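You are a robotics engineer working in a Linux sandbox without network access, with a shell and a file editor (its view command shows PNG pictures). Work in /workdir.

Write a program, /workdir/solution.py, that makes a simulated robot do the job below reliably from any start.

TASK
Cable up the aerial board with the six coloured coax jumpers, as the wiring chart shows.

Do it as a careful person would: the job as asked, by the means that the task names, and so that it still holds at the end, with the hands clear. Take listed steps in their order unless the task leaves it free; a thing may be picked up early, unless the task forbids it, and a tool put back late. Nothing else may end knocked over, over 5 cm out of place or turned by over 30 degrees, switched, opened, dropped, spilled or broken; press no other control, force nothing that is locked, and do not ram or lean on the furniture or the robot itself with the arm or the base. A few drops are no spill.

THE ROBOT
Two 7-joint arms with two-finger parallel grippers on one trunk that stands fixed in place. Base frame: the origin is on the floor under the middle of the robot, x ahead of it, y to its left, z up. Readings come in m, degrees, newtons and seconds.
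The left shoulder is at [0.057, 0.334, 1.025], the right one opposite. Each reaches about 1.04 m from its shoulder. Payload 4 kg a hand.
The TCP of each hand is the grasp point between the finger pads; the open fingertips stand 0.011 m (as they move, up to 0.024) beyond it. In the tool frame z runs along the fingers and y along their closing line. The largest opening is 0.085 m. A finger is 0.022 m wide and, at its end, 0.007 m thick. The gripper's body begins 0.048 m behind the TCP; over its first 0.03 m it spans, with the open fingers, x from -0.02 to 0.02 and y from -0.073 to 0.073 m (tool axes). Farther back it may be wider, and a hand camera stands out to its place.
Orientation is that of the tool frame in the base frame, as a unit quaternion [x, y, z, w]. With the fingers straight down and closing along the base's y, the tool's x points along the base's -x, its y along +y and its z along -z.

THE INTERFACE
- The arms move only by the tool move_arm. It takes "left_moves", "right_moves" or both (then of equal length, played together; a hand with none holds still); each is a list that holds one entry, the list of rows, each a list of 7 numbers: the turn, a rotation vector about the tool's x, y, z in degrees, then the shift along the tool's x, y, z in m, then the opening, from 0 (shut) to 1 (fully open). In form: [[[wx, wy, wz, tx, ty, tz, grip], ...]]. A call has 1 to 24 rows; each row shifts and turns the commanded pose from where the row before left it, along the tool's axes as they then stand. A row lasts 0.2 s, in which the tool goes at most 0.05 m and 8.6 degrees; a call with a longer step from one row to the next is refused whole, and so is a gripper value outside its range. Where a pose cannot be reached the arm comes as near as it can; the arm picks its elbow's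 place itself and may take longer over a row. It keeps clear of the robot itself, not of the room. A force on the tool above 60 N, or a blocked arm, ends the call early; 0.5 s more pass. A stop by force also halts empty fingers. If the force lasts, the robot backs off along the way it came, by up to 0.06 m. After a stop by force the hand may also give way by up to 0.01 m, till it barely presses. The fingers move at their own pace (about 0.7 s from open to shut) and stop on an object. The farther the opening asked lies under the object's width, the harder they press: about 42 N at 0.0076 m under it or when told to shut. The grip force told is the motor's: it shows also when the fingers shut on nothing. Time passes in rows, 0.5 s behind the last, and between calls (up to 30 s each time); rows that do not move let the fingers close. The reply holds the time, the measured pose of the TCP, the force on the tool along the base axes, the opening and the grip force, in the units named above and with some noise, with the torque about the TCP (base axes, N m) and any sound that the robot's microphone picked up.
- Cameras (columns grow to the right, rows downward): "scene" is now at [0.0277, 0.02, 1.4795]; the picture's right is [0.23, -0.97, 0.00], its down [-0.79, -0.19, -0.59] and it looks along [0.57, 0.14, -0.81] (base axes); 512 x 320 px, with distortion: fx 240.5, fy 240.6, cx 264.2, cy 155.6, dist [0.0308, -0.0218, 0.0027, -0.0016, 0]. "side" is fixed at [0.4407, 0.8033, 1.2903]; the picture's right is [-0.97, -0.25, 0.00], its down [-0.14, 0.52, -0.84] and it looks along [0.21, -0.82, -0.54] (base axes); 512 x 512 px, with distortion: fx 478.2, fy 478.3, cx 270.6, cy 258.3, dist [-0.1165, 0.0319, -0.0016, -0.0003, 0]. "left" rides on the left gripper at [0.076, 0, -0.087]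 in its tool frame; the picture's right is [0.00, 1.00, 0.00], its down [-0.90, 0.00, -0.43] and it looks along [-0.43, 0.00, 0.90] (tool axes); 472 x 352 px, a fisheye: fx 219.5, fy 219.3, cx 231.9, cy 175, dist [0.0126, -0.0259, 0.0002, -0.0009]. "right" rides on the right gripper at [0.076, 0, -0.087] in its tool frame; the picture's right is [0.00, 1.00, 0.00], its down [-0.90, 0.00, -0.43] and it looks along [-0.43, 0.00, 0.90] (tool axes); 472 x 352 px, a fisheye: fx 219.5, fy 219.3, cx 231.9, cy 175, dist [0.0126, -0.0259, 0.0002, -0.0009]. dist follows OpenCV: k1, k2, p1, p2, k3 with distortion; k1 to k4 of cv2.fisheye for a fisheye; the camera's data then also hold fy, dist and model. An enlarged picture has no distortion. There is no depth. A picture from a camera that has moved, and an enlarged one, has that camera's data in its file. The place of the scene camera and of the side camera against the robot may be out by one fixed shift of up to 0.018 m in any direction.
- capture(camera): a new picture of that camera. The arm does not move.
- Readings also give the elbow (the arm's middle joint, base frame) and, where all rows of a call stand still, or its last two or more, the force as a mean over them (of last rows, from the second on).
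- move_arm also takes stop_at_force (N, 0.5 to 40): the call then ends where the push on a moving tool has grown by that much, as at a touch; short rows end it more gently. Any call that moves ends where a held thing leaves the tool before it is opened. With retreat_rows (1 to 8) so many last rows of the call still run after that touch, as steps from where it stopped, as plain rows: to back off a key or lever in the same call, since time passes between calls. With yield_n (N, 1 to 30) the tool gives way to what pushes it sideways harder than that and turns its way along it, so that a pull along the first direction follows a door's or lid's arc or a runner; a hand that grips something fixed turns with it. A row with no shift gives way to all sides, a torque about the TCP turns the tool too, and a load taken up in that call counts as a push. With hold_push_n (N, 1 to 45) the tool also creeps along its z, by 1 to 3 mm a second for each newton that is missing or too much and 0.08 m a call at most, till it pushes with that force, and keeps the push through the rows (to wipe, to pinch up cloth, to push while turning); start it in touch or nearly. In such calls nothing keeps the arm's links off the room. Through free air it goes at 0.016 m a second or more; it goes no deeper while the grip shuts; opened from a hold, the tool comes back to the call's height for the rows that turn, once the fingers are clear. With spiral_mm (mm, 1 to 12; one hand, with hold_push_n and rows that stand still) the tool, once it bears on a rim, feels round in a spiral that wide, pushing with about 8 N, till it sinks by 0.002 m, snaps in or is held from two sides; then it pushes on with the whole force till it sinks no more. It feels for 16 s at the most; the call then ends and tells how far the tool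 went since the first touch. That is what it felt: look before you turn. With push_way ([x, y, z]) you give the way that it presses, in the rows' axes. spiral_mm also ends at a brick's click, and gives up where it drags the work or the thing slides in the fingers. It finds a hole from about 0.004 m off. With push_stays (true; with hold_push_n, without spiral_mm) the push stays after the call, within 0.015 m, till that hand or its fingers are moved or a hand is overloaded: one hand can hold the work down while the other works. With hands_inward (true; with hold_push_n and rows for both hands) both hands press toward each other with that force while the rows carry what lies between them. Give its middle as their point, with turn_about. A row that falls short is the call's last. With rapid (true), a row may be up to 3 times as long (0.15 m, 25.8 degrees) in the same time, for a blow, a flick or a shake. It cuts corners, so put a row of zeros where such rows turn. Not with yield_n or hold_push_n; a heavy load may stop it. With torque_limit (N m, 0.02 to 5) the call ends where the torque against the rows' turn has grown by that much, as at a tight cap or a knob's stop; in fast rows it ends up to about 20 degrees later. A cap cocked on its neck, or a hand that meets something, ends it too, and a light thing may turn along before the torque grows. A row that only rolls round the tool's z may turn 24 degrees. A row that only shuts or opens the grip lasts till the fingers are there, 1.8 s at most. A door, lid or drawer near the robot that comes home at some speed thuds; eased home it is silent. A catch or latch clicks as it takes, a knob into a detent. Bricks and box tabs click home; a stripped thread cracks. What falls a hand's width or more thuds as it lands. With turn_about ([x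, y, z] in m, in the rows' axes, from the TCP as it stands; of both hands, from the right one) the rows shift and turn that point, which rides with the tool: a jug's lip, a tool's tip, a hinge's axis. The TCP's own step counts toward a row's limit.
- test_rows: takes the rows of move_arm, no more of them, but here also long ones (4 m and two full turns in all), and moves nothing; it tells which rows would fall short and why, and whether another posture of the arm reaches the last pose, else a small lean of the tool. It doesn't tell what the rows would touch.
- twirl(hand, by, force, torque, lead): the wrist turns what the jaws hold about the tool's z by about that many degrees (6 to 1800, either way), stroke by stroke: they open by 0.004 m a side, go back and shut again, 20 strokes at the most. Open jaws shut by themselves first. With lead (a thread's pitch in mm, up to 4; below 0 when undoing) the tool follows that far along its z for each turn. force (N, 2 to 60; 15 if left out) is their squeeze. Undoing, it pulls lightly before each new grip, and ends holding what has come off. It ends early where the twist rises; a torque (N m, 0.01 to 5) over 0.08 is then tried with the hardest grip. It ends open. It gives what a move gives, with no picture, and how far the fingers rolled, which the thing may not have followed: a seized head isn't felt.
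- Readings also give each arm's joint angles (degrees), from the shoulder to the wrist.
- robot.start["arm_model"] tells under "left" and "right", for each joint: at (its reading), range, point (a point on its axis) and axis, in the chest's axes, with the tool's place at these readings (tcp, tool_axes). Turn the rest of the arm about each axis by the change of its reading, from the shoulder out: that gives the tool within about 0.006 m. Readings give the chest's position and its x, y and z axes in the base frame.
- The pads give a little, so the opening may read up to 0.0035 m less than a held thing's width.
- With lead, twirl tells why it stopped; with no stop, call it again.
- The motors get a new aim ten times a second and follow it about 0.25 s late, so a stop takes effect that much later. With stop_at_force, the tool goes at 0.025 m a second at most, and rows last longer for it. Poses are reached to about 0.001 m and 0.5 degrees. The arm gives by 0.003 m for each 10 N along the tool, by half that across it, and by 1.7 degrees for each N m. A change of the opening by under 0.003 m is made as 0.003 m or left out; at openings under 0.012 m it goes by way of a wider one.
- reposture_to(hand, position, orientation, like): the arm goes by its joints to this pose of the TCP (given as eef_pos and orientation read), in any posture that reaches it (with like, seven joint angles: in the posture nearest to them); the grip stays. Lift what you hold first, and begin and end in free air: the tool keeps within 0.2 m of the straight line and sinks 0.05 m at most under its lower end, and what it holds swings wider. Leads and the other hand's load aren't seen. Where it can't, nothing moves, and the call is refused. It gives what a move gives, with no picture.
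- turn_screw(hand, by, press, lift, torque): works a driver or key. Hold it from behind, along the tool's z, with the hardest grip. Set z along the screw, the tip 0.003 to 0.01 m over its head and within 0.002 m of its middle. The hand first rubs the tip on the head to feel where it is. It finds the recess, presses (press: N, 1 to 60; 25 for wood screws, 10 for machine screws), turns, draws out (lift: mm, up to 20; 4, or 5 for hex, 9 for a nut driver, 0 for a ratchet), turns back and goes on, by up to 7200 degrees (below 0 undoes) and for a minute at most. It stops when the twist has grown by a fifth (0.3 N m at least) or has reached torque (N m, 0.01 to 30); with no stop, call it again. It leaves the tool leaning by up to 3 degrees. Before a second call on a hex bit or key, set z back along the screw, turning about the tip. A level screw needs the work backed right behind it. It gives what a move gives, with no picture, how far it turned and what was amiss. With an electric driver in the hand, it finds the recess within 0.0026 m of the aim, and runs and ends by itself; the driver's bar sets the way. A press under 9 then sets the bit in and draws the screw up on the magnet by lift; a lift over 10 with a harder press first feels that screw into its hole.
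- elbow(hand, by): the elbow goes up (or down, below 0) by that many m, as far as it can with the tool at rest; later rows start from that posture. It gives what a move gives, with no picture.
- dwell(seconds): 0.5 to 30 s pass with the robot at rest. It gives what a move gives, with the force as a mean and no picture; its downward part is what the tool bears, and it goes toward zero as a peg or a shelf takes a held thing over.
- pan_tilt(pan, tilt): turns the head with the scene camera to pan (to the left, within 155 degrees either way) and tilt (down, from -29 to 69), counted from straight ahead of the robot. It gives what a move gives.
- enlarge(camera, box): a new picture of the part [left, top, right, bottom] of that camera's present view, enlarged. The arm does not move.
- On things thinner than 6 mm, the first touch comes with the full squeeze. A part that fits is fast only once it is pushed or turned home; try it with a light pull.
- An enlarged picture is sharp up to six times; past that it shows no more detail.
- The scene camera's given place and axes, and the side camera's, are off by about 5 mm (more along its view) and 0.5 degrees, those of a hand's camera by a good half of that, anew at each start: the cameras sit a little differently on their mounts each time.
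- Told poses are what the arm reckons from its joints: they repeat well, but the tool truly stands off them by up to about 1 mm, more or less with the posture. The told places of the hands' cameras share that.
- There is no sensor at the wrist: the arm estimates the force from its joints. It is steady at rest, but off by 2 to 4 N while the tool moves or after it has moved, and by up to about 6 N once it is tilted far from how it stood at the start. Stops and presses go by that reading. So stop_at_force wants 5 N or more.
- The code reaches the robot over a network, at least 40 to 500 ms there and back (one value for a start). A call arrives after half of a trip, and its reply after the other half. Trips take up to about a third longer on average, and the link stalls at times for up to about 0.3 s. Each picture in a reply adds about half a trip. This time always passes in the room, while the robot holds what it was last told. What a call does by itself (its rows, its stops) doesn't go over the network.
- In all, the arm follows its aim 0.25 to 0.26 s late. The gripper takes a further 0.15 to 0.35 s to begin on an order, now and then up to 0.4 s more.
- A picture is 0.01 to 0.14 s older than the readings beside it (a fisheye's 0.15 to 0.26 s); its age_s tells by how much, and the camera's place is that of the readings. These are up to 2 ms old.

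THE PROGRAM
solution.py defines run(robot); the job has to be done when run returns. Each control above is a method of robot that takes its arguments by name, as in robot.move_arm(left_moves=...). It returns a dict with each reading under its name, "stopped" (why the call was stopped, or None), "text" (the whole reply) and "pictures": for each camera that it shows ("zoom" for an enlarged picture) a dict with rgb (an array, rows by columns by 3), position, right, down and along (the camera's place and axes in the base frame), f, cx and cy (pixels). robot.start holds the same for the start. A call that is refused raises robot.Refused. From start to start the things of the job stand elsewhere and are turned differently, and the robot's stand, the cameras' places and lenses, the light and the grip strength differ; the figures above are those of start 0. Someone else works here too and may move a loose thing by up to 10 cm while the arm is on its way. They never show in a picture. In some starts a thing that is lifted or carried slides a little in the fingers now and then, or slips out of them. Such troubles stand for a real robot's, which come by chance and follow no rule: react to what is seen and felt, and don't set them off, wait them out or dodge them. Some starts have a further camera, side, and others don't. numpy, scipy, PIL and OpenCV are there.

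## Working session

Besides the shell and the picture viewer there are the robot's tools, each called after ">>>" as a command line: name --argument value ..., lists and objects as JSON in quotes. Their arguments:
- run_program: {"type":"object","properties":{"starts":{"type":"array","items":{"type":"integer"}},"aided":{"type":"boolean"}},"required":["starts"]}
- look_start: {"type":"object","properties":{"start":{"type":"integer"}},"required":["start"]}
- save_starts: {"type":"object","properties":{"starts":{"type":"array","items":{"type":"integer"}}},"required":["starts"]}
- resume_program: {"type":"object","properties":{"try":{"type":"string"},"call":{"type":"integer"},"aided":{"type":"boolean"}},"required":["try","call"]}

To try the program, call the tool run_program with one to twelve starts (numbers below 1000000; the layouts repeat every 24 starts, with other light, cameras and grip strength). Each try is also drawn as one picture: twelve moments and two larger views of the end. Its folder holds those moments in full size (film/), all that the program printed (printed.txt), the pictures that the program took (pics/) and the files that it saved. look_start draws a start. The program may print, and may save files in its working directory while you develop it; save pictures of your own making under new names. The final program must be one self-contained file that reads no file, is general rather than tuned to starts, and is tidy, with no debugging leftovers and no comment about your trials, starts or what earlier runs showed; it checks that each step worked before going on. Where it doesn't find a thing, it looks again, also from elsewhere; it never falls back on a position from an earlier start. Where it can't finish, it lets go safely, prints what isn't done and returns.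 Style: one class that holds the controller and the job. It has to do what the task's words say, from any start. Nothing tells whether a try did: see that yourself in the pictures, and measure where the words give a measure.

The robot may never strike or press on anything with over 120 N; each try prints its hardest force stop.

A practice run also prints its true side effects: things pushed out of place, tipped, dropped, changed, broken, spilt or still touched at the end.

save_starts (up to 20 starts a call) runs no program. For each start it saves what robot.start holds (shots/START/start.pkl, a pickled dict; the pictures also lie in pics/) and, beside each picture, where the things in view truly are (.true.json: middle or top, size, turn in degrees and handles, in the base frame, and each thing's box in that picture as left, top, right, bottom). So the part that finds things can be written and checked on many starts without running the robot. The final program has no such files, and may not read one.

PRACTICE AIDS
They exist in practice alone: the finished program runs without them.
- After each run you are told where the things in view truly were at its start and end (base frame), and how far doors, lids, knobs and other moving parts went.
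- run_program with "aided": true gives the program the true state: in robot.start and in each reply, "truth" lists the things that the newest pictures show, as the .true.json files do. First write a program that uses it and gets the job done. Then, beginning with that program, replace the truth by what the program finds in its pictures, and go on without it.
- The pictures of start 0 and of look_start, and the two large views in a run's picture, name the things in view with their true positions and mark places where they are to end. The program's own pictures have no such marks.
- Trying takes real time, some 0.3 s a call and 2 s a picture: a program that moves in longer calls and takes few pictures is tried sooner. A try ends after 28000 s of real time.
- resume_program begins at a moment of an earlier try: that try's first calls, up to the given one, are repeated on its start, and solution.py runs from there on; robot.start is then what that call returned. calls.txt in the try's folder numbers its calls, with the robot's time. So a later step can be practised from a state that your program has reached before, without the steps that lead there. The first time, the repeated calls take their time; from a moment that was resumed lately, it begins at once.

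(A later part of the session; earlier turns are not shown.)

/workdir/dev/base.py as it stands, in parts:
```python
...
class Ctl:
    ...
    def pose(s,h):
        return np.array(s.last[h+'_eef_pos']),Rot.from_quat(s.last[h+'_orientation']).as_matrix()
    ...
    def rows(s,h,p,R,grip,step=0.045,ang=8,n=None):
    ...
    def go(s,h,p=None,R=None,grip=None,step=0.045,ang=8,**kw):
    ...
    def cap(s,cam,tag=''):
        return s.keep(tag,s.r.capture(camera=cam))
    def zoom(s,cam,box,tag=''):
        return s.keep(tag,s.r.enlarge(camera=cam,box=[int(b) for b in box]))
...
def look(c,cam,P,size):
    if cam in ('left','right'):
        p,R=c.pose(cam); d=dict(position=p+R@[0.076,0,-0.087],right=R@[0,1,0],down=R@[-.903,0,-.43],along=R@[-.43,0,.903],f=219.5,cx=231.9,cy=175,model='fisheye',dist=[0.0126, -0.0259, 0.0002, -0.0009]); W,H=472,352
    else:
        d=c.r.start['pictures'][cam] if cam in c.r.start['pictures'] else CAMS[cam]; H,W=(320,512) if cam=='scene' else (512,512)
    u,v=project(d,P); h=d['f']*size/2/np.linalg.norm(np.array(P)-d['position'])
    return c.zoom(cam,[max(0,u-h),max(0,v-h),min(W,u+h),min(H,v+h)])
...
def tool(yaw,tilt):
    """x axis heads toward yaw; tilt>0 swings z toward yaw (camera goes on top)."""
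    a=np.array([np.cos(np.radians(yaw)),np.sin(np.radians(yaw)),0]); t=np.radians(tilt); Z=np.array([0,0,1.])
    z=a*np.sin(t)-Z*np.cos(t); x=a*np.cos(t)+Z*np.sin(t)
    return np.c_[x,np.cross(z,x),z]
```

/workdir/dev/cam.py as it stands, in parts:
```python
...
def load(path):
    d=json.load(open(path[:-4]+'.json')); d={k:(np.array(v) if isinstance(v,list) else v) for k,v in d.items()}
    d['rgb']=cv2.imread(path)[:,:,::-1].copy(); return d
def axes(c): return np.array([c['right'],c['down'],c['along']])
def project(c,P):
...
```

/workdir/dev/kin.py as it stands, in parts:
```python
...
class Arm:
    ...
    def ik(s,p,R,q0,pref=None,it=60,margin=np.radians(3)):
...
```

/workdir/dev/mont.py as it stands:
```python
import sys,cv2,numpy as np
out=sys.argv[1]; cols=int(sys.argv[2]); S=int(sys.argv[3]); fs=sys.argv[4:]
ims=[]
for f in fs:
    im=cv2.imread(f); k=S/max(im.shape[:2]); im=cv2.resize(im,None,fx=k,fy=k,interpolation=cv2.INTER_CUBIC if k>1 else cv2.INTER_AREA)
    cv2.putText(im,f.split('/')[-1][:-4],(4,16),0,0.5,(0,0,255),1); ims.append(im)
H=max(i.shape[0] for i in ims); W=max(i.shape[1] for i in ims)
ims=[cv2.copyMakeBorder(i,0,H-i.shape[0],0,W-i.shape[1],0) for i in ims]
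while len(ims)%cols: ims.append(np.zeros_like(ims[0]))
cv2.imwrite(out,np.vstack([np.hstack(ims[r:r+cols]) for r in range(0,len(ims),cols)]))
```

>>> run_program --starts '[0]'

```text
start 0: the program ran to its end; ended at 78 s after 75 calls; force stops 0; side effects: none; picture: runs/007_start0/film.png
truly, at the start (base frame, m): black coax jumper middle [0.48, 0.317, 0.742]; black coax plug middle [0.553, 0.37, 0.747], turned -70.0 degrees; black coax plug middle [0.569, 0.325, 0.747], turned -70.0 degrees; white coax jumper middle [0.807, 0.03, 0.743]; white coax plug middle [0.83, -0.056, 0.747], turned -155.0 degrees; white coax plug middle [0.782, -0.056, 0.747], turned -3.0 degrees; yellow coax jumper middle [0.795, 0.367, 0.743]; yellow coax plug middle [0.715, 0.327, 0.747], turned -81.0 degrees; yellow coax plug middle [0.706, 0.375, 0.747], turned -81.0 degrees; red coax jumper middle [0.51, -0.205, 0.743]; red coax plug middle [0.582, -0.151, 0.747], turned -68.0 degrees; red coax plug middle [0.599, -0.196, 0.747], turned -68.0 degrees; blue coax jumper middle [0.785, 0.137, 0.743]; blue coax plug middle [0.767, 0.224, 0.747], turned 1.0 degrees; blue coax plug middle [0.815, 0.221, 0.747], turned -2.0 degrees; green coax jumper middle [0.877, -0.227, 0.743]
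truly, at the end (base frame, m): black coax jumper middle [0.48, 0.317, 0.742]; black coax plug middle [0.553, 0.37, 0.747], turned -70.0 degrees; black coax plug middle [0.569, 0.325, 0.747], turned -70.0 degrees; white coax jumper middle [0.807, 0.03, 0.743]; white coax plug middle [0.83, -0.056, 0.747], turned -155.0 degrees; white coax plug middle [0.782, -0.056, 0.747], turned -3.0 degrees; yellow coax jumper middle [0.795, 0.367, 0.743]; yellow coax plug middle [0.715, 0.327, 0.747], turned -81.0 degrees; yellow coax plug middle [0.706, 0.375, 0.747], turned -81.0 degrees; red coax jumper middle [0.51, -0.205, 0.743]; red coax plug middle [0.582, -0.151, 0.747], turned -68.0 degrees; red coax plug middle [0.599, -0.196, 0.747], turned -68.0 degrees; blue coax jumper middle [0.785, 0.137, 0.743]; blue coax plug middle [0.767, 0.224, 0.747], turned 1.0 degrees; blue coax plug middle [0.815, 0.221, 0.747], turned -2.0 degrees; green coax jumper middle [0.877, -0.227, 0.743]
[ 0.   0.  -0.1] F [1.6, -1.6, 0.2] gap 0.0852 t 3.4
[7.6, 51.8, -42.2, 62.9, 32.8, 76.4, 134.6]
left err [-0.5 -0.7  0. ] [0.2 0.1 0. ] F [1.6, -1.5, -1.8] gap 0.0852 t 7.5
[-0.5, 46.6, -39.5, 82.0, 39.9, 55.9, 131.0]
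left err [-0.2  0.8  0.4] [ 0.2  0.1 -0.1] F [0.8, -1.6, 0.0] gap 0.0852 t 11.9
[16.8, 53.4, -37.2, 65.8, 39.9, 64.5, 124.0]
left err [-0.3 -0.3 -0.1] [-0.2  0.  -0. ] F [0.1, 0.3, 0.4] gap 0.0852 t 16.8
[-12.9, 47.1, -54.9, 94.6, 47.7, 42.0, 167.0]
left err [-15.9 -10.7   2.5] [ 2.5  1.4 25.5] F [0.1, -1.5, -0.6] gap 0.0852 t 20.9
[-21.1, 85.5, -107.5, 88.8, 86.7, 85.3, 175.4]
left err [-18.3 -17.3  -7.8] [-15.7  -3.   25.8] F [0.8, -2.2, 0.6] gap 0.0852 t 25.0
[-16.0, 87.0, -112.3, 84.1, 89.8, 96.6, 175.4]
left err [-31.5  29.4 -26.1] [-16.6   3.5  70.5] F [0.8, -2.2, 0.5] gap 0.0852 t 28.1
[-16.0, 87.0, -112.3, 84.1, 89.8, 96.6, 175.4]
left err [19.6 43.  -1.5] [-45.2  29.2 108.9] F [0.1, -1.8, 0.6] gap 0.0852 t 31.3
[-15.8, 86.9, -112.0, 84.0, 89.8, 96.8, 175.4]
left err [42.  42.6  9.7] [-58.7  37.6 104.5] F [0.4, -1.1, 0.3] gap 0.0852 t 34.5
[-14.7, 86.9, -112.3, 82.5, 90.2, 98.4, 175.3]
left err [-215.1 -372.6  -26.2] [-54.2  33.   96.9] F [-1.5, -2.0, -1.2] gap 0.0852 t 40.0
right err [-0.1 -0.1 -0.1] [-0.3  0.  -0.1] F [-0.7, -1.9, 0.8] gap 0.0852 t 43.0
right err [-31.9 -86.9  46. ] [-0.1  0.   0. ] F [-1.4, 0.8, -0.3] gap 0.0852 t 45.2
[60.8, 67.7, 97.2, 61.4, -73.0, 106.5, -175.4]
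right err [ -47.6 -157.    82.6] [ 0. 10.  0.] F [-0.8, -0.1, 1.0] gap 0.0852 t 48.4
[60.8, 67.6, 97.1, 61.5, -73.0, 106.4, -175.4]
right err [ -47.7 -157.7   82.8] [ 0.3 10.   0. ] F [-0.6, -0.4, -1.5] gap 0.0852 t 52.1
[55.3, 65.2, 99.2, 77.7, -67.3, 103.5, -152.9]
right err [ -45.4 -157.4   87.1] [-0.1  9.9  0.2] F [-1.0, -0.7, -2.0] gap 0.0852 t 56.2
[59.9, 56.6, 94.0, 89.5, -70.9, 97.2, -105.5]
right err [ -46.2 -157.    82.9] [ 0.  10.1  0.3] F [-2.1, 1.1, 0.1] gap 0.0852 t 60.3
[36.7, 52.3, 66.6, 73.0, -65.6, 102.5, -67.4]
right err [ -43.5 -157.3   82.9] [-0.1  9.8 -0.1] F [0.8, -0.3, -1.7] gap 0.0852 t 64.2
[44.8, 55.8, 73.6, 59.7, -50.7, 104.3, -78.2]
right err [ -41.4 -156.7   79.7] [-0.2 10.1 -0.1] F [-0.9, -0.8, -1.3] gap 0.0852 t 68.2
[41.7, 56.0, 65.1, 46.9, -49.0, 107.4, -44.8]
right err [ -45.6 -157.6   88.6] [-0.1 10.1  0.1] F [-0.2, -1.8, -0.6] gap 0.0852 t 72.6
[77.5, 37.5, 72.3, 97.6, -38.5, 53.4, 3.6]
right err [ -46.9 -157.8   92.6] [ 0.3  9.9 -0. ] F [-1.4, 0.0, 0.3] gap 0.0852 t 75.9
[95.1, 39.1, 82.9, 115.7, -50.9, 31.3, 12.0]
```

```bash
cd /workdir; sed -n '3,$p' dev/kin.py > /tmp/k.py; cat /tmp/k.py >> dev/base.py; cat >> dev/base.py <<'EOF'
HOME=np.radians([10,50,0,80,0,50,0.])
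def solve(A,p,R,q_now=None):
    best=None
    for j5,j6,j7 in ((0,50,0),(-60,60,-60),(60,60,60),(0,50,-120),(0,50,120),(-110,30,-40),(0,-30,0)):
        q0=HOME.copy(); q0[4:]=np.radians([j5,j6,j7])
        q,e=A.ik(p,R,q0,q0)
        if e<1e-3:
            cost=np.sum((np.array([1,1,2,.3,.5,.5,.5])*(q-HOME))**2)+(0 if q_now is None else 0.3*np.sum((q-q_now)**2))
            if best is None or cost<best[0]: best=(cost,q)
    return None if best is None else best[1]
def jump(c,h,p,R,q=None):
    if not hasattr(c,'arms'): c.arms={k:Arm(c.r.start if 'arm_model' in c.r.start else pickle.load(open('/workdir/shots/0/start.pkl','rb')),k) for k in ('left','right')}
    p=np.array(p,float)
    if q is None: q=solve(c.arms[h],p,R,np.radians(c.last[h+'_joint angles']))
    if q is None: print('NO IK',p); return None
    t0=c.last['clock']
    try: c.last=c.r.reposture_to(hand=h,position=[float(x) for x in p],orientation=[float(x) for x in Rot.from_matrix(R).as_quat()],like=[float(x) for x in np.degrees(q)])
    except c.r.Refused as e: print('REFUSED',e,np.degrees(q).round()); return None
    a,Q=c.pose(h); c.cmd[h]=(p,R)
    print(h,'jump',np.degrees(q).round(),np.round(c.last[h+'_joint angles']),'err',np.round((a-p)*1000,1),np.round(np.degrees(Rot.from_matrix(Q@R.T).as_rotvec()),1),'dt %.1f'%(c.last['clock']-t0),c.last['stopped'])
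    return c.last
EOF
cat dev/base.py > solution.py; cat >> solution.py <<'EOF'
def run(robot):
    c=Ctl(robot)
    B=np.array([0.615,0.07,0.795])
    c.zoom('scene',[230,95,345,185],'scene')
    for h,sg in (('left',1),('right',-1)):
        if h=='right':
            r=jump(c,'left',[0.45,0.45,1.1],tool(90,0)); print(r['text']); jump(c,h,[0.5,-0.2,1.05],tool(-90,0))
        for k,(yaw,tilt,d,off) in enumerate([(90*sg,-25,0.2,0),(90*sg,0,0.2,0.05*sg),(45*sg,0,0.22,0),(0,10,0.2,0.05),(0,10,0.2,-0.05),(0,45,0.2,0),(0,60,0.2,0),(-45*sg,40,0.2,0),(-90*sg,50,0.2,0)]):
            R=tool(yaw,tilt); al=R@[-.43,0,.903]
            p=B+[0,off,0]-al*d-R@[0.076,0,-0.087]
            p[2]=max(p[2],0.87)
            r=jump(c,h,p,R)
            if r is None: continue
            robot.dwell(seconds=0.5)
            c.cap(h,h); c.zoom(h,[126,60,346,280],h)
EOF
```

```text
(no output)
```

>>> run_program --starts '[0]'

```text
start 0: the program ran to its end; ended at 126 s after 75 calls; force stops 0; side effects: none; picture: runs/008_start0/film.png
truly, at the start (base frame, m): black coax jumper middle [0.48, 0.317, 0.742]; black coax plug middle [0.553, 0.37, 0.747], turned -70.0 degrees; black coax plug middle [0.569, 0.325, 0.747], turned -70.0 degrees; white coax jumper middle [0.807, 0.03, 0.743]; white coax plug middle [0.83, -0.056, 0.747], turned -155.0 degrees; white coax plug middle [0.782, -0.056, 0.747], turned -3.0 degrees; yellow coax jumper middle [0.795, 0.367, 0.743]; yellow coax plug middle [0.715, 0.327, 0.747], turned -81.0 degrees; yellow coax plug middle [0.706, 0.375, 0.747], turned -81.0 degrees; red coax jumper middle [0.51, -0.205, 0.743]; red coax plug middle [0.582, -0.151, 0.747], turned -68.0 degrees; red coax plug middle [0.599, -0.196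, 0.747], turned -68.0 degrees; blue coax jumper middle [0.785, 0.137, 0.743]; blue coax plug middle [0.767, 0.224, 0.747], turned 1.0 degrees; blue coax plug middle [0.815, 0.221, 0.747], turned -2.0 degrees; green coax jumper middle [0.877, -0.227, 0.743]
truly, at the end (base frame, m): black coax jumper middle [0.48, 0.317, 0.742]; black coax plug middle [0.553, 0.37, 0.747], turned -70.0 degrees; black coax plug middle [0.569, 0.325, 0.747], turned -70.0 degrees; white coax jumper middle [0.807, 0.03, 0.743]; white coax plug middle [0.83, -0.056, 0.747], turned -155.0 degrees; white coax plug middle [0.782, -0.056, 0.747], turned -3.0 degrees; yellow coax jumper middle [0.795, 0.367, 0.743]; yellow coax plug middle [0.715, 0.327, 0.747], turned -81.0 degrees; yellow coax plug middle [0.706, 0.375, 0.747], turned -81.0 degrees; red coax jumper middle [0.51, -0.205, 0.743]; red coax plug middle [0.582, -0.151, 0.747], turned -68.0 degrees; red coax plug middle [0.599, -0.196, 0.747], turned -68.0 degrees; blue coax jumper middle [0.785, 0.137, 0.743]; blue coax plug middle [0.767, 0.224, 0.747], turned 1.0 degrees; blue coax plug middle [0.815, 0.221, 0.747], turned -2.0 degrees; green coax jumper middle [0.877, -0.227, 0.743]
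38. -35. 116.  12.  -3.  22.] err [ 0.  -0.1  0.2] [-0.1 -0.   0.2] dt 6.9 None
left jump [-16.  54. -22.  82. -40.  56. 118.] [-17.  54. -22.  82. -40.  56. 118.] err [-0.4 -0.3  0. ] [ 0.1 -0.2  0.2] dt 8.3 None
left jump [-13.  13.   6.  82.  -1.  85. -71.] [-11.  13.   8.  82.  -2.  85. -70.] err [-0.5  0.  -0.3] [-0.1 -0.2 -0.1] dt 12.8 None
clock: 72.6
left_eef_pos: [0.4495, 0.45, 1.0997]
left_orientation: [0.708, 0.707, 0.001, 0.002]
left_force: [1.3, -0.8, 0.7]
left_wrist_torque: [0.19, 0.32, 0.12]
left_finger_gap: 0.0852
left_gripper_force: 0.0
left_joint angles: [-11.1, 12.7, 8.3, 82.1, -2.0, 85.2, -70.5]
left_elbow: [0.1511, 0.353, 1.4349]
right_eef_pos: [0.4479, -0.6028, 1.0727]
right_orientation: [0.0, 1.0, 0.0, 0.0]
right_force: [-1.0, -2.7, 0.3]
right_wrist_torque: [0.4, -0.2, -0.16]
right_finger_gap: 0.0852
right_gripper_force: 0.0
right_joint angles: [-20.5, 23.1, 23.4, 73.8, -9.0, 85.0, -137.0]
right_elbow: [0.2149, -0.3939, 1.4107]
chest position: [-0.0001, 0.0001, 1.0249]
chest axes: [[1.0, 0.0, 0.0], [0.0, 1.0, 0.0], [0.0, 0.0, 1.0]]
head pan, tilt: [13.4, 53.8]
right jump [  12.   21.   -6.   80.    2.   79. -108.] [  13.   21.   -4.   80.    2.   79. -108.] err [ 0.1  0.7 -0.5] [-0.1  0.1 -0. ] dt 2.5 None
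right jump [ 22.  49.   0.  68. -28.  56. -97.] [ 22.  49.   0.  68. -28.  57. -97.] err [-0.2  0.   0.3] [-0.1  0.1  0.1] dt 2.6 None
right jump [  30.   55.   -3.   48.    2.   77. -122.] [  31.   55.   -1.   48.    1.   78. -122.] err [ 0.  -0.1 -0.5] [-0.   0.2 -0.1] dt 4.7 None
right jump [ 33.  63.  -7.  28.   6.  89. -81.] [ 33.  63.  -8.  27.   7.  90. -81.] err [ 0.1  0.8 -0.3] [-0.1  0.1 -0. ] dt 5.2 None
right jump [ 39.  59.  -9.  41.  15.  74. -47.] [ 40.  59.  -8.  41.  14.  74. -47.] err [-0.1 -0.4  0.2] [-0.2 -0.1  0.1] dt 4.9 None
right jump [ 34.  48.  -3.  63.   9.  61. -40.] [ 34.  48.  -3.  63.  10.  61. -40.] err [ 0.2 -1.   0.7] [ 0.  -0.2  0. ] dt 4.3 None
right jump [  58.   43.    4.   98.   74.   34. -118.] [  58.   43.    5.   98.   74.   34. -118.] err [0.3 0.  0.4] [-0.  -0.  -0.3] dt 7.1 None
right jump [  57.   48.   -8.  105.  102.   56. -148.] [  56.   49.   -8.  105.  102.   57. -148.] err [-0.1  0.  -0.4] [-0.2 -0.   0.1] dt 4.7 None
right jump [ 24.  37.  -9. 107.  65.  -5. -51.] [ 24.  37. -10. 106.  60.  -4. -45.] err [0.4 0.  0.4] [-0.   0.  -0.2] dt 8.3 None
right jump [ 25.  55.  28.  81.  99. -74. -53.] [ 26.  54.  29.  82.  99. -74. -53.] err [-0.3 -0.3  0.6] [ 0.  -0.  -0.4] dt 6.7 None
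```

```bash
cd /workdir; d=$(ls -d runs/* | tail -1); head -c 2500 $d/printed.txt; python3 dev/mont.py v/m.png 6 300 $(ls $d/pics/*.png | grep -v 000_ | grep zoom)
```

```text
left jump [  8.  45.  -0.  78. -29.  57. -82.] [  9.  45.   1.  78. -30.  58. -82.] err [ 0.1 -0.2 -0.2] [-0.  0.  0.] dt 13.4 None
left jump [  17.   46.   -4.   67.    3.   67. -112.] [  18.   46.   -3.   67.    2.   67. -111.] err [ 0.1  0.1 -0.3] [ 0.2 -0.1 -0.2] dt 4.8 None
left jump [ 24.  49.   3.  57.  -2.  74. -67.] [ 24.  49.   2.  57.  -2.  74. -68.] err [ 0.2 -0.4 -0.3] [ 0.1 -0.1  0. ] dt 5.4 None
left jump [ 23.  39.  -0.  81.   5.  51. -26.] [ 22.  39.  -1.  81.   6.  51. -27.] err [-0.1  0.3 -0.2] [ 0.2 -0.1 -0.2] dt 5.2 None
left jump [ 31.  45.  -2.  69.   8.  58. -36.] [ 31.  45.  -2.  69.   8.  58. -36.] err [ 0.8 -0.2  0.1] [ 0.2 -0.1 -0.1] dt 3.7 None
left jump [ 42.  35.  -1. 119. -73. -31.  37.] [ 44.  35.   1. 119. -73. -30.  37.] err [-0.5 -0.2  0.1] [-0.1  0.1 -0. ] dt 7.5 None
left jump [ 48.  43.  -3. 128. -56. -56.  10.] [ 50.  42.  -2. 128. -56. -55.  10.] err [-0.3  0.   0.2] [0.3 0.2 0. ] dt 4.6 None
left jump [-12.  38. -35. 116.  18.  -3.  16.] [-12.  38. -35. 116.  12.  -3.  22.] err [ 0.  -0.1  0.2] [-0.1 -0.   0.2] dt 6.9 None
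left jump [-16.  54. -22.  82. -40.  56. 118.] [-17.  54. -22.  82. -40.  56. 118.] err [-0.4 -0.3  0. ] [ 0.1 -0.2  0.2] dt 8.3 None
left jump [-13.  13.   6.  82.  -1.  85. -71.] [-11.  13.   8.  82.  -2.  85. -70.] err [-0.5  0.  -0.3] [-0.1 -0.2 -0.1] dt 12.8 None
clock: 72.6
left_eef_pos: [0.4495, 0.45, 1.0997]
left_orientation: [0.708, 0.707, 0.001, 0.002]
left_force: [1.3, -0.8, 0.7]
left_wrist_torque: [0.19, 0.32, 0.12]
left_finger_gap: 0.0852
left_gripper_force: 0.0
left_joint angles: [-11.1, 12.7, 8.3, 82.1, -2.0, 85.2, -70.5]
left_elbow: [0.1511, 0.353, 1.4349]
right_eef_pos: [0.4479, -0.6028, 1.0727]
right_orientation: [0.0, 1.0, 0.0, 0.0]
right_force: [-1.0, -2.7, 0.3]
right_wrist_torque: [0.4, -0.2, -0.16]
right_finger_gap: 0.0852
right_gripper_force: 0.0
right_joint angles: [-20.5, 23.1, 23.4, 73.8, -9.0, 85.0, -137.0]
right_elbow: [0.2149, -0.3939, 1.4107]
chest position: [-0.0001, 0.0001, 1.0249]
chest axes: [[1.0, 0.0, 0.0], [0.0, 1.0, 0.0], [0.0, 0.0, 1.0]]
head pan, tilt: [13.4, 53.8]
right jump [  12.   21.   -6.   80.    2.   79. -108.] [  13.   21.   -4.   80.    2.   79. -108.] err [ 0.1  0.7 -0.5] [-0.1  0.1 -0. ] dt 2.5 None
right jump [ 22.  49.   0.  68. -28.  56. -97.] [ 22.  49.   0.  68. -28.  57. -97.] err [-0.2  0.   0.3] [-0.1  0.1  0.1] dt 2.6 None
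right jump [  30.   55.   -3.   48.    2.   77. -122.] [  31.   55.   -1.   48.    1.   78. -122.] err [ 0.  -0.1 -
```

View /workdir/v/m.png

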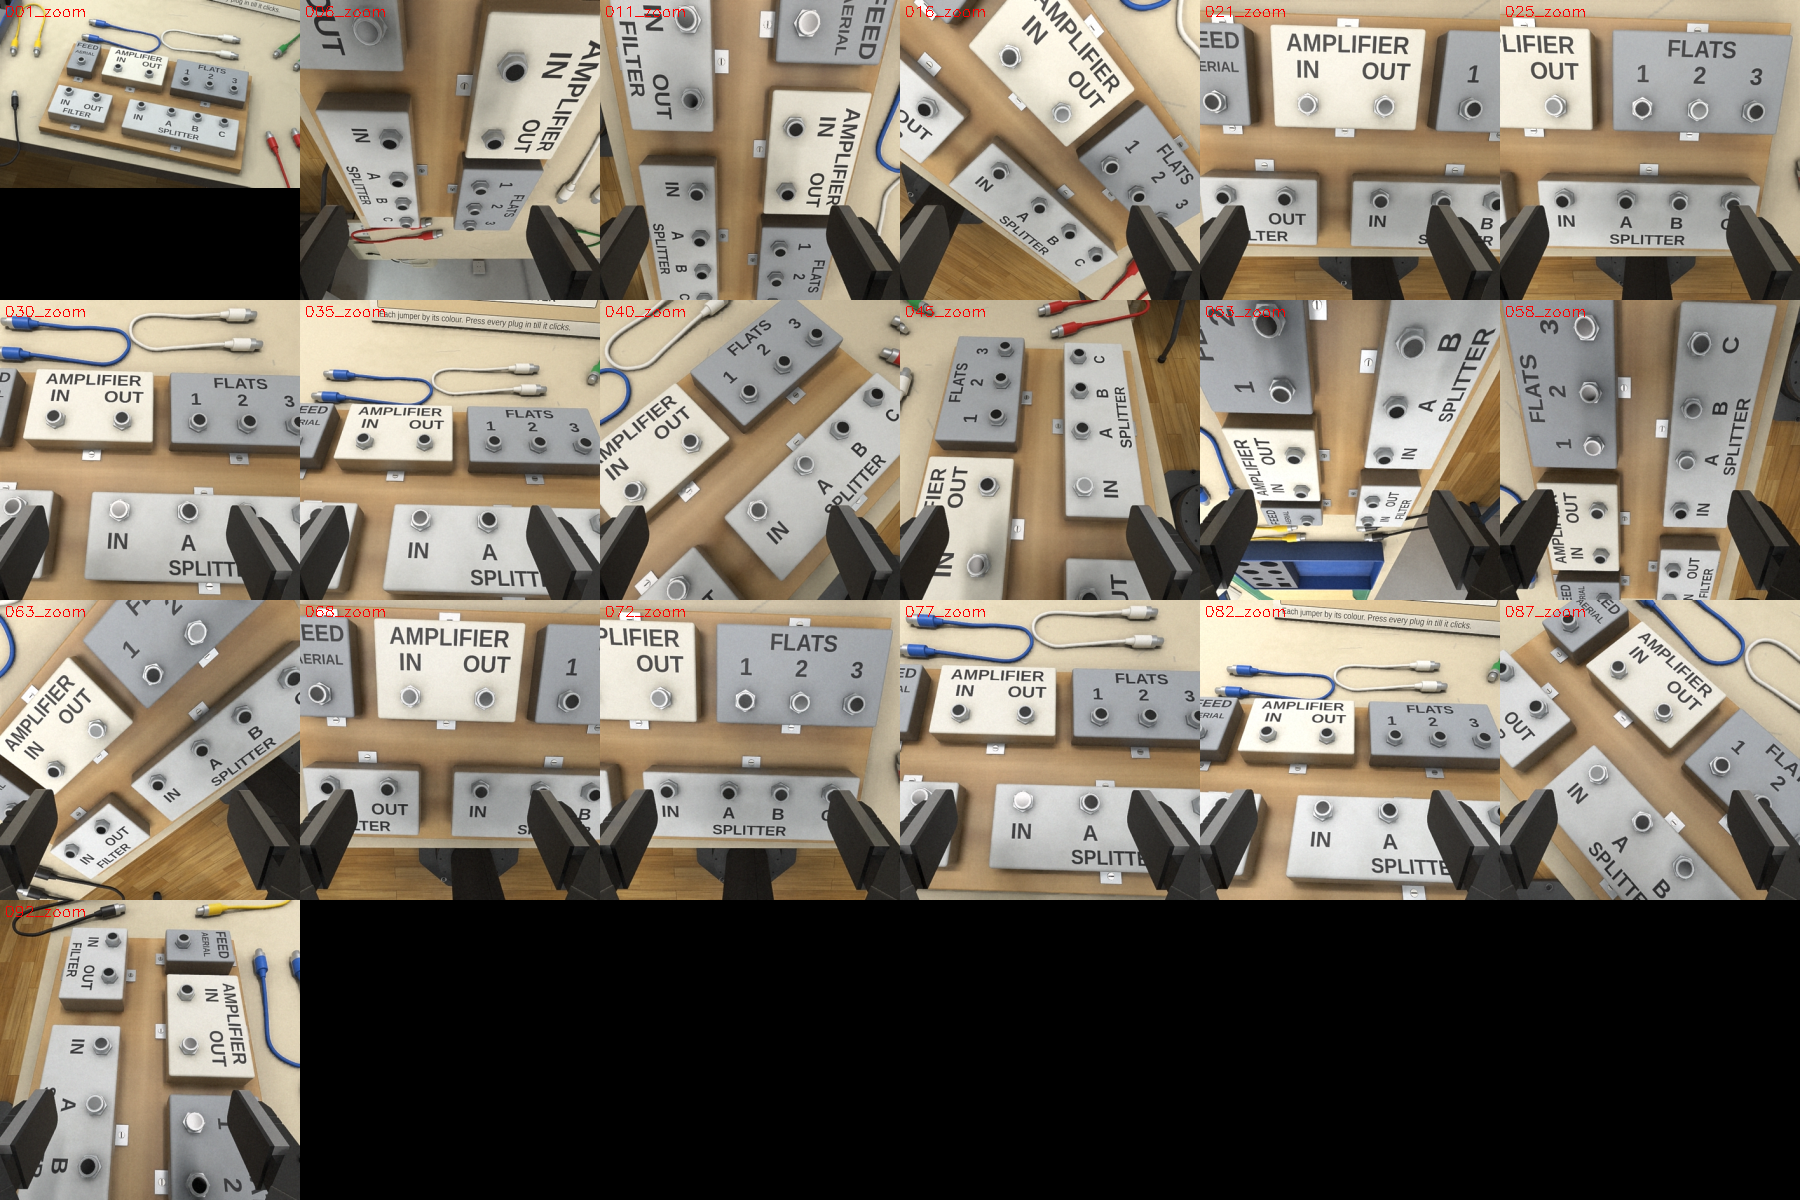

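```bash
cd /workdir; cat > dev/ba.py <<'EOF'
import sys; sys.path.insert(0,'dev')
from cam import *; import pickle
from scipy.optimize import least_squares
from scipy.spatial.transform import Rotation as Rot
np.set_printoptions(precision=2,suppress=True,linewidth=200)
S=pickle.load(open('runs/008_start0/store.pkl','rb'))
V=[(t,list(r['pictures'].values())[0]) for t,r in S]
ys=np.array([133,60,0,-68,-112,-156,133,80,0,-54,-100,-147])*1e-3+0.081
P=np.array([[0.656 if i<6 else 0.577,ys[i],0.798 if i<6 else 0.793] for i in range(12)]); P[:,0]+=(ys-0.081)*0.03
def patch(c,p,half,res):
    g=np.arange(-half,half+res/2,res); X,Y=np.meshgrid(g,g,indexing='ij')
    uv=project(c,p+np.stack([X,Y,0*X],-1)).astype(np.float32)
    H,W=c['rgb'].shape[:2]
    if uv.min()<0 or uv[...,0].max()>W-1 or uv[...,1].max()>H-1: return None
    return cv2.remap(c['rgb'].astype(np.float32).mean(2),uv[...,0],uv[...,1],cv2.INTER_CUBIC)
res=0.0002
g=np.arange(-35,36)*res; r=np.hypot(*np.meshgrid(g,g))
R0=0.0048
def kern(R0):
    K=(r-R0)*np.exp(-((r-R0)/0.0006)**2/2); K[K>0]/=K[K>0].sum(); K[K<0]/=-K[K<0].sum(); return K.astype(np.float32)
K=kern(R0)
def detect(c,p,search):
    im=patch(c,p,search+0.007,res)
    if im is None: return None
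    s=cv2.matchTemplate(np.log(im.clip(0)+20),K,cv2.TM_CCORR); i,j=np.unravel_index(s.argmax(),s.shape)
    if min(i,j)==0 or max(i,j)==len(s)-1: return None
    di=0.5*(s[i-1,j]-s[i+1,j])/(s[i-1,j]-2*s[i,j]+s[i+1,j]); dj=0.5*(s[i,j-1]-s[i,j+1])/(s[i,j-1]-2*s[i,j]+s[i,j+1])
    return p+np.array([i+di-(len(s)-1)/2,j+dj-(len(s)-1)/2,0])*res,s[i,j]
def fix(c,e):
    c=dict(c); A=axes(c); c['position']=c['position']+e[:3]@A; A=Rot.from_rotvec(e[3:]).as_matrix().T@A; c['right'],c['down'],c['along']=A; return c
E={k:np.zeros(6) for k in ('left','right','scene')}
for it,search in enumerate((0.008,0.003,0.002)):
    obs=[]
    for vi,(t,c) in enumerate(V):
        cc=fix(c,E[t])
        for k in range(12):
            d=detect(cc,P[k],search if t!='scene' else max(search,0.012 if it==0 else 0))
            if d and d[1]>0.25: obs.append((vi,k,project(cc,d[0]),d[1]))
    def un(x): return x[:36].reshape(12,3),{k:x[36+6*i:42+6*i] for i,k in enumerate(E)}
    def f(x,raw=False):
        P,E=un(x); C=[fix(c,E[t]) for t,c in V]
        o=np.array([(project(C[vi],P[k])-uv)/C[vi]['f']*np.linalg.norm(P[k]-C[vi]['position'])*1000 for vi,k,uv,s in obs])
        return o if raw else np.r_[o.ravel(),x[36:]*10]
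    x=least_squares(f,np.r_[P.ravel(),*E.values()],loss='cauchy',f_scale=0.5,x_scale=1e-3).x
    P,E=un(x); o=f(x,True); print(len(obs),np.median(np.hypot(*o.T)))
print(P*1000); 
for k in E: print(k,E[k][:3]*1000,np.degrees(E[k][3:]))
for vi in range(len(V)):
    m=[i for i,ob in enumerate(obs) if ob[0]==vi]
    if m: print(vi,V[vi][0],'model' in V[vi][1],len(m),np.median(o[m],0),o[m].std(0))
u=P[[0,6]].mean(0)-P[[5,11]].mean(0)
a=np.polyfit(P[:6,1],P[:6,0],1)[0]/2+np.polyfit(P[6:,1],P[6:,0],1)[0]/2; print(np.degrees(-a))
Q=Rot.from_rotvec([0,0,np.arctan(a)]).apply(P-P[8]); print(Q*1000)
pickle.dump((P,E),open('dev/ba0.pkl','wb'))
ims=[]
for vi in (2,4,8,12,14,16):
    c=fix(V[vi][1],E[V[vi][0]]); row=[]
    for k in range(12):
        im=patch(c,P[k],0.012,0.0002); row.append(np.zeros((121,121)) if im is None else im)
    ims.append(np.hstack(row))
cv2.imwrite('v/m.png',np.vstack(ims))
EOF
time python3 dev/ba.py
```

```text
245 0.3792459010520678
337 0.4053795240633955
341 0.40340237180054395
[[661.05 216.03 790.49]
 [659.12 144.06 790.75]
 [657.6   84.32 790.68]
 [655.8   16.49 790.8 ]
 [654.76 -27.41 790.78]
 [653.52 -71.37 790.81]
 [582.16 218.07 790.7 ]
 [580.77 166.22 790.72]
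 [578.51  84.4  790.74]
 [577.13  30.5  790.76]
 [575.91 -15.42 790.84]
 [574.77 -61.26 790.82]]
left [ 1.96 -1.16  6.75] [ 0.06  0.49 -0.12]
right [0.05 3.13 1.33] [-0.42  0.19 -0.25]
scene [-0.52  9.54 -1.63] [ 0.53 -0.28  0.17]
0 scene False 12 [0.01 0.03] [0.05 0.06]
1 left True 8 [-0.48 -0.58] [0.22 0.17]
2 left False 9 [-1.   -0.85] [0.09 0.12]
3 left True 11 [-0.26  0.01] [0.2  0.19]
4 left False 9 [-0.85 -0.42] [0.06 0.22]
5 left True 10 [-0.03  0.17] [0.1  0.08]
6 left False 9 [-0.63 -0.24] [0.05 0.08]
7 left True 12 [0.38 0.09] [0.15 0.1 ]
8 left False 7 [ 0.02 -0.32] [0.1 0.2]
9 left True 11 [0.45 0.29] [0.14 0.08]
10 left False 8 [ 0.03 -0.18] [0.09 0.14]
11 left True 10 [0.27 0.46] [0.16 0.07]
12 left False 5 [-0.26  0.05] [0.04 0.04]
13 left True 11 [0.37 0.37] [0.2  0.08]
14 left False 8 [-0.1  -0.18] [0.12 0.16]
15 left True 12 [0.49 0.19] [0.15 0.11]
16 left False 9 [ 0.09 -0.23] [0.17 0.1 ]
17 left True 8 [0.38 0.47] [0.15 0.34]
18 left False 8 [-0.24 -0.2 ] [0.11 0.22]
19 right True 9 [0.08 0.51] [0.11 0.2 ]
20 right False 10 [-0.41  0.21] [0.11 0.07]
21 right True 10 [-0.06  0.36] [0.12 0.11]
22 right False 10 [-0.52  0.1 ] [0.15 0.17]
23 right True 10 [-0.01  0.17] [0.14 0.07]
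24 right False 8 [-0.54 -0.25] [0.06 0.05]
25 right True 11 [0.35 0.08] [0.14 0.07]
26 right False 7 [-0.08 -0.26] [0.07 0.08]
27 right True 11 [0.33 0.07] [0.18 0.11]
28 right False 8 [-0.13 -0.36] [0.16 0.1 ]
29 right True 9 [ 0.16 -0.1 ] [0.13 0.1 ]
30 right False 5 [-0.21 -0.58] [0.1  0.04]
31 right True 11 [ 0.21 -0.07] [0.21 0.12]
32 right False 8 [-0.27 -0.72] [0.15 0.15]
33 right True 11 [0.47 0.12] [0.12 0.11]
34 right False 9 [-0.05 -0.21] [0.11 0.2 ]
35 right True 9 [0.73 0.4 ] [0.12 0.13]
36 right False 8 [ 0.14 -0.15] [0.11 0.13]
-1.505460917904562
[[  79.05  133.75   -0.26]
 [  79.02   61.76    0.  ]
 [  79.06    2.     -0.07]
 [  79.05  -65.86    0.06]
 [  79.16 -109.77    0.04]
 [  79.08 -153.74    0.07]
 [   0.13  133.72   -0.05]
 [   0.11   81.85   -0.02]
 [   0.      0.      0.  ]
 [   0.04  -53.92    0.02]
 [   0.02  -99.85    0.09]
 [   0.09 -145.71    0.08]][ WARN:0@12.356] global loadsave.cpp:1063 imwrite_ Unsupported depth image for selected encoder is fallbacked to CV_8U.

real	0m12.526s
user	0m14.148s
sys	0m0.182s
```

View /workdir/v/m.png

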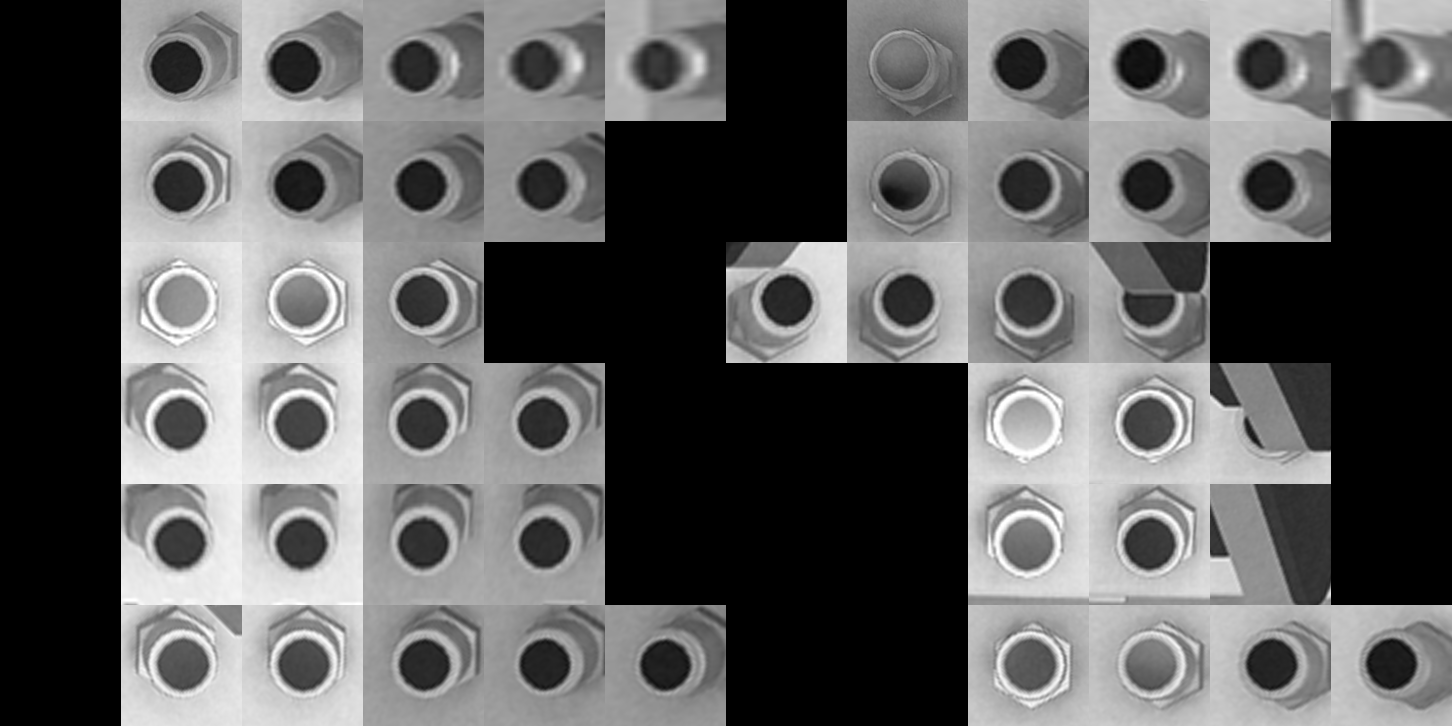

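```bash
cd /workdir; cat >> dev/base.py <<'EOF'
SOCK=np.array([[661.05,216.03],[659.12,144.06],[657.6,84.32],[655.8,16.49],[654.76,-27.41],[653.52,-71.37],[582.16,218.07],[580.77,166.22],[578.51,84.4],[577.13,30.5],[575.91,-15.42],[574.77,-61.26]])/1000
SOCK=np.c_[SOCK,np.full(12,0.7907)]
def lean(head,tilt=45): return tool(head+180,-tilt)
def plugs(rep,col): return [t for t in rep['truth'] if t['name']==col+' coax plug']
def both(c,tl,tr,step=0.03,ang=6):
    n=max(len(c.rows('left',*tl,0,step,ang)),len(c.rows('right',*tr,0,step,ang)))
    L=c.rows('left',*tl,c.grip['left'],n=n); Rr=c.rows('right',*tr,c.grip['right'],n=n)
    for i in range(0,n,24): c.last=c.r.move_arm(left_moves=[L[i:i+24]],right_moves=[Rr[i:i+24]])
    c.cmd['left']=tl; c.cmd['right']=tr
    for h in ('left','right'):
        q,Q=c.pose(h); p,R=c.cmd[h]; print(h,'err',np.round((q-p)*1000,1),np.round(np.degrees(Rot.from_matrix(Q@R.T).as_rotvec()),1),c.last[h+'_joint angles'],c.last['stopped'])
def tail(r): return r['text'].split('head pan, tilt')[1].split('\n',1)[-1]
EOF
cat dev/base.py > solution.py; cat >> solution.py <<'EOF'
def run(robot):
    c=Ctl(robot); c.grip['left']=0
    c.cmd['left']=(np.array([0.62,0.15,1.02]),tool(90,-45))
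    c.go('left',[0.64,0.12,1.10]); robot.dwell(seconds=3)
    r=look(c,'scene',c.cmd['left'][0]-[0,0,0.08],0.3)
    P=min(plugs(r,'black'),key=lambda t:t['centre'][2]); print(P); P=np.array(P['centre'])
    h='right'; R=lean(60)
    jump(c,h,[0.5,-0.25,1.05],R)
    c.go(h,P-R@[0,0,0.01]-0.08*np.array([0.5,0.866,0]),grip=0.5); c.cap(h); look(c,h,P,0.1)
    c.go(h,P-R@[0,0,0.01]); look(c,h,P,0.1)
    r=c.go(h,grip=0); r=look(c,h,P,0.06); print(plugs(r,'black'))
    r=look(c,'scene',c.cmd['left'][0]-[0,0,0.08],0.3)
    T=sorted([np.array(t['centre']) for t in plugs(r,'black')],key=lambda p:p[2]); print(T)
    off={k:c.pose(k)[1].T@(T[i]-c.pose(k)[0]) for i,k in enumerate(('right','left'))}; print(off)
    Rl=lean(-90); Rr=lean(20)
    at=lambda k,s,R,up:(SOCK[s]+[0,0,0.022+up]-R@off[k],R)
    both(c,at('left',0,Rl,0.10),at('right',6,Rr,0.10))
    look(c,'scene',SOCK[0]+[0,0,0.1],0.35)
    both(c,at('left',0,Rl,0.01),at('right',6,Rr,0.04))
    c.cap('left'); look(c,'left',SOCK[0]+[0,0,0.02],0.07); c.cap('right'); look(c,'right',SOCK[0]+[0,0,0.02],0.07)
    for k,s,R in (('left',0,Rl),('right',6,Rr)):
        c.go(k,*at(k,s,R,0.003)); look(c,k,SOCK[s]+[0,0,0.015],0.06)
        for d in np.arange(0.001,-0.0151,-0.002):
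            r=c.go(k,*at(k,s,R,d)); print(d,tail(r))
        r=look(c,k,SOCK[s]+[0,0,0.015],0.06); print(plugs(r,'black'))
        c.go(k,*at(k,s,R,-0.009)); c.go(k,grip=0.35)
        c.go(k,c.cmd[k][0]-R[:,2]*0.06); r=look(c,k,SOCK[s]+[0,0,0.015],0.1); print(plugs(r,'black'))
        c.go(k,c.cmd[k][0]-R[:,2]*0.1)
        look(c,'scene',SOCK[0]+[0,0,0.1],0.35)
EOF
```

```text
(no output)
```

>>> resume_program --try "runs/006_start0" --call 22 --aided true

```text
start 0: the program ran to its end; ended at 90 s after 55 calls; force stops 0; side effects: none; picture: runs/009_start0/film.png
truly, at the start (base frame, m): black coax jumper middle [0.48, 0.317, 0.742]; black coax plug middle [0.553, 0.37, 0.747], turned -70.0 degrees; black coax plug middle [0.569, 0.325, 0.747], turned -70.0 degrees; white coax jumper middle [0.807, 0.03, 0.743]; white coax plug middle [0.83, -0.056, 0.747], turned -155.0 degrees; white coax plug middle [0.782, -0.056, 0.747], turned -3.0 degrees; yellow coax jumper middle [0.795, 0.367, 0.743]; yellow coax plug middle [0.715, 0.327, 0.747], turned -81.0 degrees; yellow coax plug middle [0.706, 0.375, 0.747], turned -81.0 degrees; red coax jumper middle [0.51, -0.205, 0.743]; red coax plug middle [0.582, -0.151, 0.747], turned -68.0 degrees; red coax plug middle [0.599, -0.196, 0.747], turned -68.0 degrees; blue coax jumper middle [0.785, 0.137, 0.743]; blue coax plug middle [0.767, 0.224, 0.747], turned 1.0 degrees; blue coax plug middle [0.815, 0.221, 0.747], turned -2.0 degrees; green coax jumper middle [0.877, -0.227, 0.743]
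truly, at the end (base frame, m): black coax jumper middle [0.606, 0.192, 0.834]; black coax plug middle [0.581, 0.269, 0.758], turned -55.0 degrees; black coax plug middle [0.663, 0.217, 0.808], turned -85.0 degrees; white coax jumper middle [0.807, 0.03, 0.743]; white coax plug middle [0.83, -0.056, 0.747], turned -155.0 degrees; white coax plug middle [0.782, -0.056, 0.747], turned -3.0 degrees; yellow coax jumper middle [0.795, 0.367, 0.743]; yellow coax plug middle [0.715, 0.327, 0.747], turned -81.0 degrees; yellow coax plug middle [0.706, 0.375, 0.747], turned -81.0 degrees; red coax jumper middle [0.51, -0.205, 0.743]; red coax plug middle [0.582, -0.151, 0.747], turned -68.0 degrees; red coax plug middle [0.599, -0.196, 0.747], turned -68.0 degrees; blue coax jumper middle [0.785, 0.137, 0.743]; blue coax plug middle [0.767, 0.224, 0.747], turned 1.0 degrees; blue coax plug middle [0.815, 0.221, 0.747], turned -2.0 degrees; green coax jumper middle [0.877, -0.227, 0.743]
 t 65.2
left err [0.4 0.2 3.9] [-0.2 -0.3 -0.1] F [-1.2, -1.0, 0.5] gap 0.0292 t 67.2
left err [ 0.  -0.5  2.3] [-0.  -0.3  0. ] F [-1.2, -2.9, -1.0] gap 0.0292 t 68.4
[{'name': 'black coax plug', 'centre': [0.582, 0.218, 0.853], 'size': [0.014, 0.014, 0.044], 'yaw': -74.0, 'tilt': 10, 'foot_top_z': [0.83, 0.876]}, {'name': 'black coax plug', 'centre': [0.663, 0.217, 0.808], 'size': [0.014, 0.014, 0.044], 'yaw': -85.0, 'tilt': 5, 'foot_top_z': [0.785, 0.831]}]
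left err [ 0.  -0.4  2. ] [-0.1 -0.4 -0. ] F [-3.6, -1.6, -1.2] gap 0.0292 t 70.2
right err [-0.1 -0.3  0.2] [ 0.1 -0.1  0.1] F [-1.3, -0.4, 0.2] gap 0.014 t 71.8
right err [-0.4 -0.  -0.1] [ 0.1 -0.1  0.1] F [-1.5, -1.5, -0.2] gap 0.014 t 73.2
0.001 : [13.4, 53.8]
right err [-0.3 -0.1  0.6] [ 0.1 -0.1  0.1] F [-1.0, 0.3, 0.3] gap 0.014 t 74.2
-0.001 : [13.4, 53.8]
right err [-0.2  0.1  2.3] [ 0.1 -0.1  0.1] F [-1.8, -0.6, 3.4] gap 0.014 t 75.2
-0.003 : [13.4, 53.8]
right err [-0.2  0.2  4.2] [ 0.1 -0.4  0.1] F [-2.7, -1.2, 5.9] gap 0.014 t 76.2
-0.005 : [13.4, 53.8]
right err [-0.2  0.4  6.1] [ 0.2 -0.5 -0. ] F [-3.8, -2.0, 8.3] gap 0.014 t 77.2
-0.007 : [13.4, 53.8]
right err [0.  0.6 8.1] [ 0.2 -0.7 -0. ] F [-4.8, -2.8, 10.7] gap 0.014 t 78.1
-0.009000000000000001 : [13.4, 53.8]
right err [ 0.   0.7 10.1] [ 0.3 -0.7  0.1] F [-5.6, -2.6, 13.1] gap 0.014 t 79.1
-0.011 : [13.4, 53.8]
right err [ 0.   0.8 12. ] [ 0.3 -0.8  0. ] F [-6.4, -3.2, 15.2] gap 0.014 t 80.1
-0.013000000000000001 : [13.4, 53.8]
right err [ 0.1  1.  13.9] [ 0.5 -1.1  0.1] F [-7.4, -4.1, 17.6] gap 0.014 t 81.1
-0.015 : [13.4, 53.8]
[{'name': 'black coax plug', 'centre': [0.582, 0.219, 0.812], 'size': [0.014, 0.014, 0.044], 'yaw': -74.0, 'tilt': 11, 'foot_top_z': [0.789, 0.835]}, {'name': 'black coax plug', 'centre': [0.663, 0.217, 0.808], 'size': [0.014, 0.014, 0.044], 'yaw': -85.0, 'tilt': 5, 'foot_top_z': [0.785, 0.831]}]
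right err [0.3 1.3 7.8] [ 0.3 -0.6  0.1] F [-5.3, -1.1, 10.5] gap 0.014 t 82.5
right err [0.1 1.3 7.7] [ 0.3 -0.6  0.1] F [0.0, -0.1, 0.9] gap 0.0292 t 85.0
right err [ 0.1 -1.   0.3] [ 0.3 -0.1  0.2] F [-1.1, 1.2, -1.4] gap 0.0292 t 86.1
[{'name': 'black coax plug', 'centre': [0.581, 0.269, 0.758], 'size': [0.014, 0.014, 0.044], 'yaw': -55.0, 'tilt': 47, 'foot_top_z': [0.736, 0.78]}, {'name': 'black coax plug', 'centre': [0.663, 0.217, 0.808], 'size': [0.014, 0.014, 0.044], 'yaw': -85.0, 'tilt': 6, 'foot_top_z': [0.785, 0.831]}]
right err [ 0.  -0.   0.4] [ 0.2 -0.1  0. ] F [0.4, 1.4, -0.2] gap 0.0292 t 89.2
```

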